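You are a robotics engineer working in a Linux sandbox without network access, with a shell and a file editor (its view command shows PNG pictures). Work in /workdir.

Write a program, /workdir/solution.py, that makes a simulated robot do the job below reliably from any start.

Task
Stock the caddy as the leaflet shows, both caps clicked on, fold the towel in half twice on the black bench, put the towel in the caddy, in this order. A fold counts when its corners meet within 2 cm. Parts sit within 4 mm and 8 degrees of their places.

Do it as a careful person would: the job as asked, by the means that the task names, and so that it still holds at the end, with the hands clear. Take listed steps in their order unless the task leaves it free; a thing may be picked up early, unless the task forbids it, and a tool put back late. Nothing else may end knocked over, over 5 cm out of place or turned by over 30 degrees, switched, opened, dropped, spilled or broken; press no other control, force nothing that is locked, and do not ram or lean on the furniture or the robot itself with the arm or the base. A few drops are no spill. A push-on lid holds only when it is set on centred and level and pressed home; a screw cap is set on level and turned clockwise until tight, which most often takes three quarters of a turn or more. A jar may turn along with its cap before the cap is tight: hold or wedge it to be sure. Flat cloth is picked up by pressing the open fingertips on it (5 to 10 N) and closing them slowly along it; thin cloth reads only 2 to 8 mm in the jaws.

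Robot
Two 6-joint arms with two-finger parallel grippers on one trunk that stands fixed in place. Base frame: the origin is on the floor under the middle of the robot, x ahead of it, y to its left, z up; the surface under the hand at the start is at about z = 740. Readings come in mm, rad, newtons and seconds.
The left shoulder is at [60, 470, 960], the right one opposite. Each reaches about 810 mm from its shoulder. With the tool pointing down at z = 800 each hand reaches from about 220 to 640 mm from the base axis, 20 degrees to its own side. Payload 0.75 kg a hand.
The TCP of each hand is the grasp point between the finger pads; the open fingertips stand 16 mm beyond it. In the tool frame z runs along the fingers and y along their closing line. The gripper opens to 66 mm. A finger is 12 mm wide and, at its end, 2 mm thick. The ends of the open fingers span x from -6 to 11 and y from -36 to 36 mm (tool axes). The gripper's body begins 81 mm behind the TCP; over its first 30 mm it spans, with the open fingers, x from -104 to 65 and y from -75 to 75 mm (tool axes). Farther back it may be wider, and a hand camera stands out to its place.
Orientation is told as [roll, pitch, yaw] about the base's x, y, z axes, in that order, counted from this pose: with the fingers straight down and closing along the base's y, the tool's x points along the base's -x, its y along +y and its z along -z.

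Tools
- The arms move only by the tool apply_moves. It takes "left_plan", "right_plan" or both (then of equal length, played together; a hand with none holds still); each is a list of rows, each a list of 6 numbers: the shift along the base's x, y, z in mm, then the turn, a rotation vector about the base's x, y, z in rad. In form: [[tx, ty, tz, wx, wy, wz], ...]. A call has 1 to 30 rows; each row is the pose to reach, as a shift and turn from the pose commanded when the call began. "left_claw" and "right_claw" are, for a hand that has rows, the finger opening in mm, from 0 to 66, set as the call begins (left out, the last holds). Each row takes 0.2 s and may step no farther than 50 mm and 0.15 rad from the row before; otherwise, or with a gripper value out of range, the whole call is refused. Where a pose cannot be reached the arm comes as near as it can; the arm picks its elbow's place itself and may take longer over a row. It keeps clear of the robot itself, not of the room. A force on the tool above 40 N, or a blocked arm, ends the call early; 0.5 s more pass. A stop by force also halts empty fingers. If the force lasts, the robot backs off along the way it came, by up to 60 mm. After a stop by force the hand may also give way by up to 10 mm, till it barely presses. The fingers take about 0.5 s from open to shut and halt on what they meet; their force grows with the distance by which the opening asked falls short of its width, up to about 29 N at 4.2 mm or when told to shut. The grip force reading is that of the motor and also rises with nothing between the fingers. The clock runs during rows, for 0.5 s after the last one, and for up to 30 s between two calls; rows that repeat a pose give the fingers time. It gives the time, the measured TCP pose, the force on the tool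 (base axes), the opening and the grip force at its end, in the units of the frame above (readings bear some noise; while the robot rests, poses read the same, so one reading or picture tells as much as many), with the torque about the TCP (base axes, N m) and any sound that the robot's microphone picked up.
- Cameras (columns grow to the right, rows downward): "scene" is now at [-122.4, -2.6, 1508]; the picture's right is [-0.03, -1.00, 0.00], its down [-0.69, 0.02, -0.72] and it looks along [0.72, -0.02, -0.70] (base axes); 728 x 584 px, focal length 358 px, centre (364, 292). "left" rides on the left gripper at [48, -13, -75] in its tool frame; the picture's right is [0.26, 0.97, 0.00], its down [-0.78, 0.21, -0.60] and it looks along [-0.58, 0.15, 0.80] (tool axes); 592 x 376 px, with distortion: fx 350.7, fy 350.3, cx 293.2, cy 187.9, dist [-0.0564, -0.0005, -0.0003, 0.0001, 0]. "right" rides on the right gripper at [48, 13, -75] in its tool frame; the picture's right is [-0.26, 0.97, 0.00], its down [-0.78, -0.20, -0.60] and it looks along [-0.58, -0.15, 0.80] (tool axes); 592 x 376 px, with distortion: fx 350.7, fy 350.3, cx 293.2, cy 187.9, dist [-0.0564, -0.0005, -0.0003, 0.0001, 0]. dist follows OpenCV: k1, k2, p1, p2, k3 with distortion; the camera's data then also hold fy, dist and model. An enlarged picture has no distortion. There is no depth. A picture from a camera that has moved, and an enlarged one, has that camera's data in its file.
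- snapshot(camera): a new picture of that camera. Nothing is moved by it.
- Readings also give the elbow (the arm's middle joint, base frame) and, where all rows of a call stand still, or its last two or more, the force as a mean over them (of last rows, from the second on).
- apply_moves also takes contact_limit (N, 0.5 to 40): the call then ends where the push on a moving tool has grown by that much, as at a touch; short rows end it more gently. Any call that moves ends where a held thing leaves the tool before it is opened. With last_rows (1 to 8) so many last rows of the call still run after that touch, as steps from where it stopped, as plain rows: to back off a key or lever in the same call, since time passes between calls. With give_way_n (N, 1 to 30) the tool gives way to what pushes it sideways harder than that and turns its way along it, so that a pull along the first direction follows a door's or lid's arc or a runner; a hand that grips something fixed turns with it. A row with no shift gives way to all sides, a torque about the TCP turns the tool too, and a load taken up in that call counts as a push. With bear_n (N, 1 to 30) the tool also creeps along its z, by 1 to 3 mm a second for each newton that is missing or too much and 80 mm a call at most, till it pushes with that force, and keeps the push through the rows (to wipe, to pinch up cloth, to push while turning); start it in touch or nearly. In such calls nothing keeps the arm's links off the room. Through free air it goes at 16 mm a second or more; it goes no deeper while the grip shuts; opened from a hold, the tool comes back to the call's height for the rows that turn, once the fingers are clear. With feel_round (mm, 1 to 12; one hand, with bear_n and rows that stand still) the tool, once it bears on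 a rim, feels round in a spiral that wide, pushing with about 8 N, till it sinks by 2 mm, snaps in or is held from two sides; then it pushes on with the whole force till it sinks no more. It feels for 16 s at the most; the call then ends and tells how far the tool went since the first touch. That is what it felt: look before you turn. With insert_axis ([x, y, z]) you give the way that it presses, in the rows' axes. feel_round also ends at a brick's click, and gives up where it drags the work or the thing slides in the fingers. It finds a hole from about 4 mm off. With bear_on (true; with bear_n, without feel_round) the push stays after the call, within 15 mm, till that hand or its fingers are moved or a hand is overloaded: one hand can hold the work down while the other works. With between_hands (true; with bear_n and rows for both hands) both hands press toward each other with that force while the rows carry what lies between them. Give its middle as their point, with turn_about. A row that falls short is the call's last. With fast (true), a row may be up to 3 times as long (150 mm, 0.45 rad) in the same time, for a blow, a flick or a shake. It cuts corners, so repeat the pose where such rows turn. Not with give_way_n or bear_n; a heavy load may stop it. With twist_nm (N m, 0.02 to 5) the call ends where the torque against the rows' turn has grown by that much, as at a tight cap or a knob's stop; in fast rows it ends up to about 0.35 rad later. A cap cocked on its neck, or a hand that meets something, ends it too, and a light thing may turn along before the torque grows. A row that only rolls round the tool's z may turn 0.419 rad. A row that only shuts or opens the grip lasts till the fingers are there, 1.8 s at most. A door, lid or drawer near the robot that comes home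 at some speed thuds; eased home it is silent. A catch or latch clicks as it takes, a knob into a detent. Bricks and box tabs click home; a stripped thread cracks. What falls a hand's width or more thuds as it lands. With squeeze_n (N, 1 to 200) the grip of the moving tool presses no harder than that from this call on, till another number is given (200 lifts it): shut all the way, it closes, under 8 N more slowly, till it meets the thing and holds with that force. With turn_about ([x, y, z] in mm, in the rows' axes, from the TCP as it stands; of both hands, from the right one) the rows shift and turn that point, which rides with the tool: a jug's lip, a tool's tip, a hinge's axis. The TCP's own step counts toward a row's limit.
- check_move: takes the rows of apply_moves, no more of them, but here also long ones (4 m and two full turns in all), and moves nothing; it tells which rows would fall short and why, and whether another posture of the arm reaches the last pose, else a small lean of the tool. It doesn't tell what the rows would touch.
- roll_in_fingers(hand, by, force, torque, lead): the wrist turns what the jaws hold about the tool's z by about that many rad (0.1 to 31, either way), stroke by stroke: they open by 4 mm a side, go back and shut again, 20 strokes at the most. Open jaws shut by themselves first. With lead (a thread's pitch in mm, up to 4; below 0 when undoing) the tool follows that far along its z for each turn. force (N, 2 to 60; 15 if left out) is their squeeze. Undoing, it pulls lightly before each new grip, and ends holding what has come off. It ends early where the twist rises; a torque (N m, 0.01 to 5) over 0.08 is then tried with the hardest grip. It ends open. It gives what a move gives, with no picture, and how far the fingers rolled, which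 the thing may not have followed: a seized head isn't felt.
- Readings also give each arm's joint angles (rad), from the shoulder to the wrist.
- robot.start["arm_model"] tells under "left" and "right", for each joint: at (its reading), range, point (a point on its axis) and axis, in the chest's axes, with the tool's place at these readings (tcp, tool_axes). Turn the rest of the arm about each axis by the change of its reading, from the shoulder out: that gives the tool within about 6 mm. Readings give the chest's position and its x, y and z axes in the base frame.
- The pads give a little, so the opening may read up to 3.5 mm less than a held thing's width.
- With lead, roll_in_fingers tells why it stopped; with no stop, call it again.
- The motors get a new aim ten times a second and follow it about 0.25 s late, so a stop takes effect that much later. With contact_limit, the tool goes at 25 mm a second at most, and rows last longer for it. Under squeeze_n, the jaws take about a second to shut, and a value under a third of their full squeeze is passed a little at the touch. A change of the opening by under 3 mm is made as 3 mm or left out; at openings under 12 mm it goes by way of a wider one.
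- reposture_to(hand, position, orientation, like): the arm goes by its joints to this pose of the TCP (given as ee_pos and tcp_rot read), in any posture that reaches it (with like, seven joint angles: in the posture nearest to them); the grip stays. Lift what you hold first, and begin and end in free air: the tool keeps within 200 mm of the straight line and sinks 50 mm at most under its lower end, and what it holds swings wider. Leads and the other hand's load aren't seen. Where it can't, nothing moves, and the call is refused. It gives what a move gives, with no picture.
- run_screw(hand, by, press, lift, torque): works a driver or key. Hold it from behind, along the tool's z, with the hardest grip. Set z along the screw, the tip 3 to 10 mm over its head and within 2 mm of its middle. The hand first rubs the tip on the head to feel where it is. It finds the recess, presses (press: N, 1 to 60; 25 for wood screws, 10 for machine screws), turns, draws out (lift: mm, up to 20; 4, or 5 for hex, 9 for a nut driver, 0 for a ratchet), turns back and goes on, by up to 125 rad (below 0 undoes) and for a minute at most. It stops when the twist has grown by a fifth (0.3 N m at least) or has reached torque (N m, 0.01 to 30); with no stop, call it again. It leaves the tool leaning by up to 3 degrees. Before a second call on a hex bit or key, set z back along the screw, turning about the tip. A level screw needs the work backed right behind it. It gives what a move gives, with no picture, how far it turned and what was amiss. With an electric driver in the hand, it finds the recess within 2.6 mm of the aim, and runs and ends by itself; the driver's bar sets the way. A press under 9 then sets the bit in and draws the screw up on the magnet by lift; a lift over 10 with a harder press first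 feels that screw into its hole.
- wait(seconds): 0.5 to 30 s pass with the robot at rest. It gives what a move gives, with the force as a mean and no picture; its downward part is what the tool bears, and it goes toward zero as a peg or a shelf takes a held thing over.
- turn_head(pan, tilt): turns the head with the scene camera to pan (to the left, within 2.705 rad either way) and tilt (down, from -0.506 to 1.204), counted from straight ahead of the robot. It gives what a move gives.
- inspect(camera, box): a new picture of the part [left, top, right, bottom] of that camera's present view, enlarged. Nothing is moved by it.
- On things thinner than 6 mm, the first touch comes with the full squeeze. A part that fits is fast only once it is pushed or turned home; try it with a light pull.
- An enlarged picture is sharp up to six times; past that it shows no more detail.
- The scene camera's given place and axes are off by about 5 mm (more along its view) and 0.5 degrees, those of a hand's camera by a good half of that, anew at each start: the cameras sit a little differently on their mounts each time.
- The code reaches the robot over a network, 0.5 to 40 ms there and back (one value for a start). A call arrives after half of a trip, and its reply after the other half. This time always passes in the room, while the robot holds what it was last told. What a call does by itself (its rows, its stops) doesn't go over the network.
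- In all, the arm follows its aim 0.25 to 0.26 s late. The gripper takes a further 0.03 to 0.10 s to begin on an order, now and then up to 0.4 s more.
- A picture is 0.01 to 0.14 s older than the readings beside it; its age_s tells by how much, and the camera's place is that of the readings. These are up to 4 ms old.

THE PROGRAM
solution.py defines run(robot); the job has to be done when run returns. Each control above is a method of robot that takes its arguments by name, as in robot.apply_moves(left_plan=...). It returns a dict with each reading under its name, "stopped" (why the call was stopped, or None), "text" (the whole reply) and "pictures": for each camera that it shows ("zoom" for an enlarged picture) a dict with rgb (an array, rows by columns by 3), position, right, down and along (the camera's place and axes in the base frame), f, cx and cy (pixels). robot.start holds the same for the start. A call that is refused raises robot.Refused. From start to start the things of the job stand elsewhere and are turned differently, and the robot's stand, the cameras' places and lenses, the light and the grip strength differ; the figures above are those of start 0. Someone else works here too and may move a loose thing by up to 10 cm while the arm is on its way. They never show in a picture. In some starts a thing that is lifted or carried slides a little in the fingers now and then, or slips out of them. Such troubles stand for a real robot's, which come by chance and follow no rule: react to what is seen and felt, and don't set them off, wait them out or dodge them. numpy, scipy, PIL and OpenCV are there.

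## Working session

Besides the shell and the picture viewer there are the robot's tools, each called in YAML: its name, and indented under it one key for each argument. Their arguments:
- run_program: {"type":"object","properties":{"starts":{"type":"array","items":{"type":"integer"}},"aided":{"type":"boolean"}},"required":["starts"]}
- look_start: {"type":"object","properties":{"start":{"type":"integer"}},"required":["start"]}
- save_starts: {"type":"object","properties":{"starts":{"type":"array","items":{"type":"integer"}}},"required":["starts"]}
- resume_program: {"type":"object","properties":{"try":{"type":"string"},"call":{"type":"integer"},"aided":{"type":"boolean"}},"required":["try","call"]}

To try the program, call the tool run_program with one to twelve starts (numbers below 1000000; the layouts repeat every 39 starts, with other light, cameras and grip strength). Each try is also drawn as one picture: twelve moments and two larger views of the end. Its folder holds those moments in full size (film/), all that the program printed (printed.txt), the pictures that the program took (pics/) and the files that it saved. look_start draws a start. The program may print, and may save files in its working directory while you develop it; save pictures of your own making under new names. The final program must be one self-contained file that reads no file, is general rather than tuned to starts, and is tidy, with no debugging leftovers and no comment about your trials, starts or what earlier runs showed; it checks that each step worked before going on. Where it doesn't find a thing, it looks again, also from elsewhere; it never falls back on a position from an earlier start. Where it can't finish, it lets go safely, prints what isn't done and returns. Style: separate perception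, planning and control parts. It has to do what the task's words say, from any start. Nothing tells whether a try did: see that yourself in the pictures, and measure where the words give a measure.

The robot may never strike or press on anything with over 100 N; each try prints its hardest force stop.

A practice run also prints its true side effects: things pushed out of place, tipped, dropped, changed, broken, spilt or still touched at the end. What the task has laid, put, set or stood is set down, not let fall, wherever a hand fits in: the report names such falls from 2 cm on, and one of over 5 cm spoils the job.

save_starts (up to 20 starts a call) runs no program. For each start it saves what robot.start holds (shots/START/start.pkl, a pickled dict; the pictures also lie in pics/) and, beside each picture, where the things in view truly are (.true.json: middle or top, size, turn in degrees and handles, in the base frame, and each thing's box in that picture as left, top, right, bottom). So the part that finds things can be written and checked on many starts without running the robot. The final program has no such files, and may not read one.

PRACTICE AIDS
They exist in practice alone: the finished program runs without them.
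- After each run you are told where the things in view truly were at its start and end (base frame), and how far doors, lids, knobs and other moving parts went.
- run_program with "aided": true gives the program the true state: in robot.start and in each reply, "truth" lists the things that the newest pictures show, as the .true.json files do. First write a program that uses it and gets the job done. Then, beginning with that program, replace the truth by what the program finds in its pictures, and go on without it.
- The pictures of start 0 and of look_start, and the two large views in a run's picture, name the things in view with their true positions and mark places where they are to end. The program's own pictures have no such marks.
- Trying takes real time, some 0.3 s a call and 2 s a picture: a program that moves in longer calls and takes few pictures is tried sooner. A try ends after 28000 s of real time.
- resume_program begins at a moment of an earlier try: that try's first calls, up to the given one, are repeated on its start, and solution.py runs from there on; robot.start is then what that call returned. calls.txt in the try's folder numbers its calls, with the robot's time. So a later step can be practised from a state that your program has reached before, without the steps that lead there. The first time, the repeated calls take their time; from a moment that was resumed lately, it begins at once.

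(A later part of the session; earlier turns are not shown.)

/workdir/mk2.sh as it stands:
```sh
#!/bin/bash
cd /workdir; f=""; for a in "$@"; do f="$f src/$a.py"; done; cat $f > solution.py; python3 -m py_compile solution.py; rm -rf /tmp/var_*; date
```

```bash
cd /workdir && ls && cat mk3.sh && wc -l src/*.py
```

```text
__pycache__
dev
mk.sh
mk2.sh
mk3.sh
pics
runs
shots
solution.py
src
start0
tmp
#!/bin/bash
cd /workdir; ./mk2.sh a_geom b_view c_fit d_hand e_things f_eyes dev k_kin m_plan p_ctl q_parts "$@"; python3 -m pyflakes solution.py 2>/dev/null | head
    73 src/a_geom.py
    59 src/b_view.py
   194 src/c_fit.py
    42 src/d_hand.py
    82 src/dev.py
   277 src/e_things.py
    63 src/f_eyes.py
    83 src/k_kin.py
   153 src/m_plan.py
    93 src/old_e_things.py
   168 src/old_p_ctl.py
   189 src/p_ctl.py
   523 src/q_parts.py
   253 src/r_cloth.py
    71 src/s_job.py
     7 src/x_a.py
    31 src/x_b.py
    73 src/x_c.py
    74 src/x_d.py
    21 src/x_dir.py
    48 src/x_e.py
    44 src/x_fold1.py
    15 src/x_g.py
     6 src/x_j.py
    35 src/x_k.py
    57 src/x_lib.py
    78 src/x_mid.py
    21 src/x_p.py
    35 src/x_pinch.py
    49 src/x_pk.py
    16 src/x_s.py
    31 src/x_scoop.py
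     2 src/x_v.py
     5 src/x_w.py
  2971 total
```

```bash
cd /workdir && cat src/r_cloth.py src/x_v.py src/s_job.py
```

```text
TOWEL_LENGTH, TOWEL_WIDTH = 402.0, 297.0
TOWEL_SIZES = [(410, 305), (410, 148), (210, 160)]


class Pinch:
    """A way to take up cloth: the opening, the push, the fingers' tilt toward the cloth, how far in from
    the edge the inner finger stands, how far the hand goes inward as it shuts, and the least it then holds."""

    def __init__(self, opening, force, tilt, reach, sweep, least):
        self.opening, self.force, self.tilt = opening, force, tilt
        self.reach, self.sweep, self.least = reach, sweep, least


RIDGE_PINCH = Pinch(54, 5, 0.0, 0, 0, 1.5)
END_PINCH = Pinch(60, 12, 0.105, 46, 0, 5.5)
STACK_PINCH = Pinch(66, 12, 0.26, 48, 28, 7.5)
P = dict(off=0, y=150, inset=67, twist=0, back=5, gain=1.45, side=0, arc=65, late=52, low=30, at=62, release=26, tilt=-25, cock=None, rel=None, stroke=0, open=40, rise=0, high=128, mid=10, end=30, pn=6, f1t=0.26, f1z=7, f1s=22)  # dev


class Folder:
    """Folds the towel and lays it in the tray."""

    def __init__(self, rig, eyes, hands, stocker):
        self.rig, self.eyes, self.hands, self.stocker = rig, eyes, hands, stocker
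        self.known = self.turned = self.stowed = False
        self.folds = self.misses = 0
        self.holding = set()

    def see(self):
        """The towel, as the scene camera sees it from close; its area tells how often it is folded."""
        self.hands.park(*self.rig.arms.values())
        rough = Towel(self.stocker.bench_view())
        folds = int(np.clip(np.round(np.log2(TOWEL_LENGTH * TOWEL_WIDTH / rough.area)), 0, 2))
        view = self.eyes.scene(rough.outline.min(0) - [45, 45, 30], rough.outline.max(0) + [45, 45, 30])
        towel = Towel(view, 2 ** folds)
        dev_towel(towel)  # dev
        return towel, folds

    def guide(self, paths, speed, **options):
        """Lead the fingertips through waypoints."""
        self.rig.travel({arm: [(tips - fingertip(axes), axes) for tips, axes in path] for arm, path in paths.items()},
                        speed, **options)

    def hover(self, spots, opening):
        """Bring the open fingertips to rest just over spots on the towel."""
        targets = {arm: (tips + 13 * UP - fingertip(axes), axes) for arm, (tips, axes) in spots.items()}
        paths = {}
        for arm, (position, axes) in targets.items():
            here, now = arm.pose()
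            paths[arm] = [(here + max(0.0, position[2] + 25 - here[2]) * UP, now),
                          (position + np.clip(here[2] - position[2], 25, 60) * UP, axes), (position, axes)]
        self.rig.travel(paths,
                        **{f"{arm.side}_claw": float(opening) for arm in spots})
        self.rig.settle(targets, 2.0, 2)

    def edge_by_hand(self, arm, edge, outward, layers):
        """A point of the towel's edge that the arm expects here, as its camera finds it."""
        found = Towel(self.eyes.hand(arm), layers).edge(edge, outward, span=24)
        dev_log("edge", arm.side, found, "d", (found - edge) @ outward)  # dev
        return found

    def corrections(self, edges, layers):
        """Hover over edges, each a point, its outward direction and the hand's yaw; tells how far off they are."""
        self.hover({arm: (point + 2 * UP, arm.chain.reaching(point + 40 * UP, yaw)) for arm, (point, _, yaw) in edges.items()}, 40)
        return {arm: (self.edge_by_hand(arm, point, outward, layers) - point) * [1, 1, 0]
                for arm, (point, outward, _) in edges.items()}

    def pinch(self, spots, way, inward=np.zeros(3)):
        """Press the fingertips on the spots below them and shut them slowly."""
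        rig, arms = self.rig, list(spots)
        pressing = {"bear_n": way.force + 3 * min(self.misses, 2), "insert_axis": DOWN}
        rig.settle({arm: (tips + 10 * UP - fingertip(axes), axes) for arm, (tips, axes) in spots.items()}, 1.5, 3)
        self.guide({arm: [spot] for arm, spot in spots.items()}, 60)
        rig.stay(arms, 5, **pressing)
        dev_log("pressed", *[arm.pose()[0] + fingertip(axes) - tips for arm, (tips, axes) in spots.items()]); self.pe = [arm.pose()[0] + fingertip(axes) - tips for arm, (tips, axes) in spots.items()]  # dev
        rig.send({arm: [(arm.aim[0] + inward * way.sweep * row / 8, arm.aim[1]) for row in range(1, 9)] for arm in arms},
                 squeeze_n=6, **pressing, **{f"{arm.side}_claw": 0.0 for arm in arms})
        self.holding.update(arms)
        rig.claw(arms, 0, 2, squeeze_n=200, **pressing)
        grips = {arm: arm.pose()[0] + fingertip(axes) for arm, (_, axes) in spots.items()}
        self.guide({arm: [(grips[arm] + 25 * UP + 8 * inward, axes)] for arm, (_, axes) in spots.items()}, 60)
        dev_log("RES op", *[arm.opening for arm in arms])  # dev
        if min(arm.opening for arm in arms) < way.least:
            self.guide({arm: [(grips[arm] + 8 * UP, axes)] for arm, (_, axes) in spots.items()}, 60)
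            self.misses += 1
            raise Failure("the fingers did not catch the towel")
        self.misses = 0
        for arm in arms:
            rig.anchor(arm)

    def take_edge(self, arm, edge, outward, layers, way):
        """Pinch up all layers at a point of the edge, one finger on the bench; gives that point as the arm reads it."""
        yaw = heading(outward) + np.pi / 2
        yaw += np.pi * (np.cos(yaw - arm.chain.outward(edge)) < 0)
        tilt = turn(way.tilt * np.cross(UP, outward))

        def spot(edge):
            tips = at_height(edge - outward * (way.reach - way.opening / 2 * np.cos(way.tilt)),
                             BENCH + max(way.opening / 2 * np.sin(way.tilt), 4.5 * layers))
            return tips, arm.chain.leaning(tips, yaw, tilt)

        self.hover({arm: spot(edge)}, way.opening)
        edge = self.edge_by_hand(arm, edge, outward, layers)
        self.pinch({arm: spot(edge)}, way, -outward)
        return edge

    def release(self, arms, opening, outward, sweep, rise=0.0):
        """Open the fingers and stroke the pinched cloth flat with the inner one as they leave."""
        self.rig.claw(arms, opening, 2)
        self.holding.clear()
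        steps = [sweep * outward, (sweep + 12) * outward + 25 * UP] if sweep else [25 * UP]
        self.rig.travel({arm: [(arm.pose()[0] + step, arm.pose()[1]) for step in steps] for arm in arms}, 110)
        self.rig.travel({arm: [(arm.pose()[0] + 35 * UP, arm.pose()[1])] for arm in arms}, 110,
                        **{f"{arm.side}_claw": 60.0 for arm in arms})
        self.hands.park(*arms)

    def drop(self, arm):
        """Let go of the cloth, if the hand has it, from low down."""
        position, axes = arm.pose()
        if arm in self.holding:
            self.holding.remove(arm)
            self.rig.move(arm, at_height(position, min(position[2], BENCH + 60)), speed=80)
            self.rig.claw([arm], 44, 2)

    def fold_lengthwise(self, towel):
        """Lift the towel by its middle line with both hands, and lay it down doubled."""
        arms = list(self.rig.arms.values())
        front = min(towel.corner(-1, 1)[0], towel.corner(-1, -1)[0], self.stocker.caddy(-TRAY_HALF[0] * along(0))[0] - 8)
        crest = vec(max(370.0, front + 20), P["y"], BENCH + P["f1z"])
        handy = 1 if towel.middle[0] < 413 else -1
        edges, inward, hems, spots, paths = {}, {}, {}, {}, {}
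        for arm in arms:
            side = SIDES[arm.side]
            edges[arm], ahead = towel.midway(towel.corner(-1, side), towel.corner(1, side))
            inward[arm] = side * np.cross(ahead, UP)
            hems[arm] = towel.edge(towel.corner(handy, side) + 30 * inward[arm], handy * ahead), handy * ahead
        shifts = self.corrections({arm: (arm.offset(hem), way, heading(inward[arm])) for arm, (hem, way) in hems.items()}, 1)
        dev_log("RES sh", *[round(s[0], 1) for s in shifts.values()])  # dev
        for arm, (hem, _) in hems.items():
            edges[arm] = towel.edge(edges[arm], -inward[arm]) + arm.offset(hem) - hem + shifts[arm] + P["off"] * towel.ahead
            tips = at_height(edges[arm] + 16 * inward[arm], towel.top + 1)
            spots[arm] = tips, arm.chain.leaning(tips, heading(inward[arm]))
        self.hover(spots, RIDGE_PINCH.opening)
        for arm, (tips, axes) in spots.items():
            found = self.edge_by_hand(arm, edges[arm], -inward[arm], 1)
            spots[arm] = tips + (found - edges[arm]) * [1, 1, 0], axes
        self.pinch(spots, RIDGE_PINCH)
        for arm, (tips, axes) in spots.items():
            side = SIDES[arm.side]
            end = at_height(arm.offset(crest + [0, side * (TOWEL_LENGTH / 2 - 17), 0]), crest[2])
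            paths[arm] = [(at_height(tips, 900), arm.chain.leaning(at_height(tips, 900), heading(inward[arm])))]
            for share in np.linspace(0, 1, 12):
                tips = end + [155 * (1 - share), 0, 145 * (1 - share) ** 1.25]
                paths[arm].append((tips, arm.chain.leaning(tips, -side * np.pi / 2, turn([0, -0.44 - P["f1t"] * share, 0]))))
        self.guide({arm: path[:2] for arm, path in paths.items()}, 120)
        self.guide({arm: path[2:] for arm, path in paths.items()}, 80)
        self.release(arms, 24, -along(0), P["f1s"])

    def fold_across(self, strip):
        """Carry the strip's left end over onto its right end."""
        arm, way = self.rig.left, END_PINCH
        hems = [strip.edge(strip.corner(1, side) - 35 * side * strip.left, strip.ahead) for side in (1, -1)]
        left = unit(hems[0] - hems[1])
        ahead = np.cross(left, UP)
        moving, lying = (strip.edge(hem + 35 * side * left - P["inset"] * ahead, side * left) for hem, side in zip(hems, (1, -1)))

        def sounded(hem, end):
            shift = self.corrections({arm: (arm.offset(hem), ahead, heading(-left))}, 2)[arm]
            dev_log("RES sh", round(shift[0], 1))  # dev
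            return end + arm.offset(hem) - hem + shift

        goal = sounded(hems[1], lying)
        goal = goal + self.corrections({arm: (goal, -left, heading(ahead))}, 2)[arm]
        self.take_edge(arm, sounded(hems[0], moving), left, 2, way)
        rest = Towel(self.eyes.around(lying, 130, 10), 2)
        drawn = rest.edge(lying, -left, 20) - lying
        moved = P["gain"] * drawn + rest.edge(hems[1] + drawn, ahead) - (hems[1] + drawn) + ahead * (self.pe[0] @ ahead)
        b0 = dev_corners()[1]  # dev
        position, axes = arm.pose()
        start, end = position + fingertip(axes), at_height(goal + moved + (way.reach + P["back"]) * left + P["side"] * ahead, BENCH + P["low"])
        landing = arm.chain.reaching(at_height(end - 30 * left, BENCH + 60), heading(ahead))
        swing = turn_of(landing @ axes.T)
        path = [(at_height(start + share * (end - start),
                           np.interp(share, [0, 0.15, 0.6, 1], [start[2], BENCH + P["arc"], BENCH + P["arc"], BENCH + P["late"]])),
                 turn(share * swing) @ axes) for share in np.linspace(0.05, 1, 20)]
        self.guide({arm: path}, 100)
        self.eyes.hand(arm); dev_log("PICL", self.rig.calls)  # dev
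        b1 = b0  # dev
        self.rig.settle({arm: (path[-1][0] - fingertip(landing), landing)}, 1.5, 2)
        self.guide({arm: [(end, landing)]}, 60)
        err = arm.pose()[0] + fingertip(landing) - end  # dev
        self.release([arm], 44, -left, 30)
        self.eyes.around(lying, 110, 10); dev_log("RES mv", drawn[1].round(), moved[0].round(), "sl", (dev_corners()[1] - b1)[:2].round(), "pe", self.pe[0][:2].round(), "le", err[:2].round())  # dev

    def swivel(self, stack, angle):
        """Press on the folded towel and turn it where it lies."""
        arm, pressing = self.rig.left, {"bear_n": P["pn"], "insert_axis": DOWN}
        tips = at_height(arm.offset(stack.middle), stack.top)
        axes = tool_axes(arm.chain.outward(tips) - angle / 2)
        self.hover({arm: (tips, axes)}, 60)
        self.guide({arm: [(tips, axes)]}, 60)
        self.rig.stay([arm], 5, **pressing)
        for _ in range(2):
            position, axes = arm.aim
            self.rig.send({arm: [(position, turn(share * angle / 2 * UP) @ axes) for share in np.linspace(0, 1, 17)[1:]]}, **pressing)
        self.rig.move(arm, arm.pose()[0] + 40 * UP)
        self.hands.park(arm)

    def stow(self, stack):
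        """Take the folded towel by its closed end and draw it over the rim into the tray."""
        arm, way, tray = self.stocker.arm, STACK_PINCH, self.stocker.caddy_by_arm()
        outward, drawn = -stack.left, -tray.axes[:, 1]
        edge = stack.edge((stack.corner(1, -1) + stack.corner(-1, -1)) / 2 + (P["at"] - 75) * stack.ahead, outward)
        self.take_edge(arm, arm.offset(edge), outward, 4, way)
        position, axes = arm.pose()
        start = position + fingertip(axes)
        dev_zoom(self.rig, [start + [150, 250, -40], start - [150, 100, -50]]); dev_log("PICA", self.rig.calls)  # dev
        last = TRAY_HALF[1] - P["end"]

        def over(far, height, tilt):
            return (at_height(tray.origin + far * drawn + (P["at"] - 75) * tray.axes[:, 0], BENCH + height),
                    turn(np.radians(tilt) * np.cross(UP, drawn)) @ tool_axes(heading(tray.axes[:, 0])))

        cock = P["tilt"] if P["cock"] is None else P["cock"]
        rel = cock if P["rel"] is None else P["rel"]
        path = [(at_height(start + 40 * outward, BENCH + 45), axes), over(-170, P["high"], P["tilt"]), over(P["mid"], P["high"], P["tilt"]),
                over(last - 12, 42, cock), over(last, TRAY_FLOOR + P["release"], cock), over(last, TRAY_FLOOR + P["release"], rel)]
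        self.guide({arm: path[:3]}, 110)
        dev_zoom(self.rig, [tray.origin + [150, 300, 0], tray.origin - [150, 130, -150]]); dev_log("PICH", self.rig.calls)  # dev
        self.guide({arm: path[3:]}, 80)
        dev_zoom(self.rig, [tray.origin + [150, 300, 0], tray.origin - [150, 130, -150]]); dev_log("PICB", self.rig.calls)  # dev
        self.release([arm], P["open"], drawn, P["stroke"], P["rise"])

    def advance(self):
        """One step toward the folded towel in the tray, and a look at what came of it."""
        self.stocker.track_caddy()
        towel, folds = self.see()
        if folds == 0:
            self.fold_lengthwise(towel)
        elif folds == 1:
            self.fold_across(towel)
        elif not self.turned:
            self.swivel(towel, np.pi)
            self.turned = True
        else:
            self.stow(towel)
        towel, folds = self.see()
        if folds == 2 and self.turned and not self.stowed and towel.middle[1] > -200: dev_rep("W", self.rig, True)  # dev
        self.stowed = folds == 2 and np.abs(self.stocker.caddy.inverse()(towel.middle)[:2]).max() < 50
        dev_log("RES is", round(towel.length), round(towel.width))  # dev
        if not self.stowed and not np.allclose([towel.length, towel.width], TOWEL_SIZES[folds], atol=35):
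            raise Failure(f"the towel measures {towel.length:.0f} by {towel.width:.0f} mm")
        self.folds = folds
B={}
VARS=[{}]


class Job:
    """The whole task; each step is checked, and tried again where it went wrong."""

    def __init__(self, robot):
        self.troubles = (Failure, robot.Refused)
        self.rig = Rig(robot)
        self.eyes = Eyes(self.rig)
        self.hands = Hands(self.rig, self.eyes)
        self.stocker = Stocker(self.rig, self.eyes, self.hands)
        self.folder = Folder(self.rig, self.eyes, self.hands, self.stocker)

    def prepare(self):
        """Find the things, and show each hand camera its fingers against the bright towel."""
        for arm in self.rig.arms.values():
            self.rig.anchor(arm)
        self.stocker.survey()
        towel = self.stocker.towel
        for arm in self.rig.arms.values():
            position = towel.middle + 90 * SIDES[arm.side] * towel.left - 60 * towel.ahead + 130 * UP
            lean = max(0.0, arm.chain.least_lean(position) + 0.1)
            self.rig.travel({arm: [(position, tool_axes(arm.chain.outward(position) / 2, lean))]})
            self.eyes.hand(arm)
            self.hands.park(arm)
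        self.folder.known = True

    def free_hands(self):
        """Set down whatever is held, and take the hands out of the way."""
        for arm in self.rig.arms.values():
            for step in (self.stocker.put_aside, self.folder.drop, self.hands.park):
                try:
                    step(arm)
                except self.troubles as trouble:
                    dev_log("RES FREE", str(trouble)[:70])  # dev
                    print(f"While freeing the {arm.side} hand: {trouble}")

    def keep_at(self, step, is_done, setbacks):
        """Repeat a step till its work is seen to be done; tells whether it is."""
        for _ in range(setbacks + 5):
            try:
                step()
            except self.troubles as trouble:
                print(f"Setback: {trouble}")
                dev_log("RES FAIL", self.rig.calls, str(trouble)[:70]); dev_bench(self.rig)  # dev
                self.free_hands()
                setbacks -= 1
            if is_done() or setbacks < 0:
                break
        return is_done()

    def do(self):
        """Work through the task in its order; gives what is left undone."""
        stocker, folder = self.stocker, self.folder
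        steps = [("finding the things", self.prepare, lambda: folder.known, 2)]
        steps += [(seat.name, lambda seat=seat: stocker.advance(seat), lambda seat=seat: seat in stocker.filled, 5) for seat in LEAFLET]
        steps += [("the towel's first fold", folder.advance, lambda: folder.folds >= 1, 3),
                  ("the towel's second fold", folder.advance, lambda: folder.folds >= 2, 3),
                  ("the towel in the caddy", folder.advance, lambda: folder.stowed, 3)]
        while steps and self.keep_at(*steps[0][1:]):
            dev_step(steps[0][0], self)  # dev
            steps.pop(0)
        self.free_hands()
        return [step[0] for step in steps]


def run(robot):
    dev_variant()  # dev
    undone = Job(robot).do()
    dev_log("RES undone", len(undone))  # dev
    print("Not done: " + "; ".join(undone) + "." if undone else "The caddy is stocked and the folded towel lies in it.")
```

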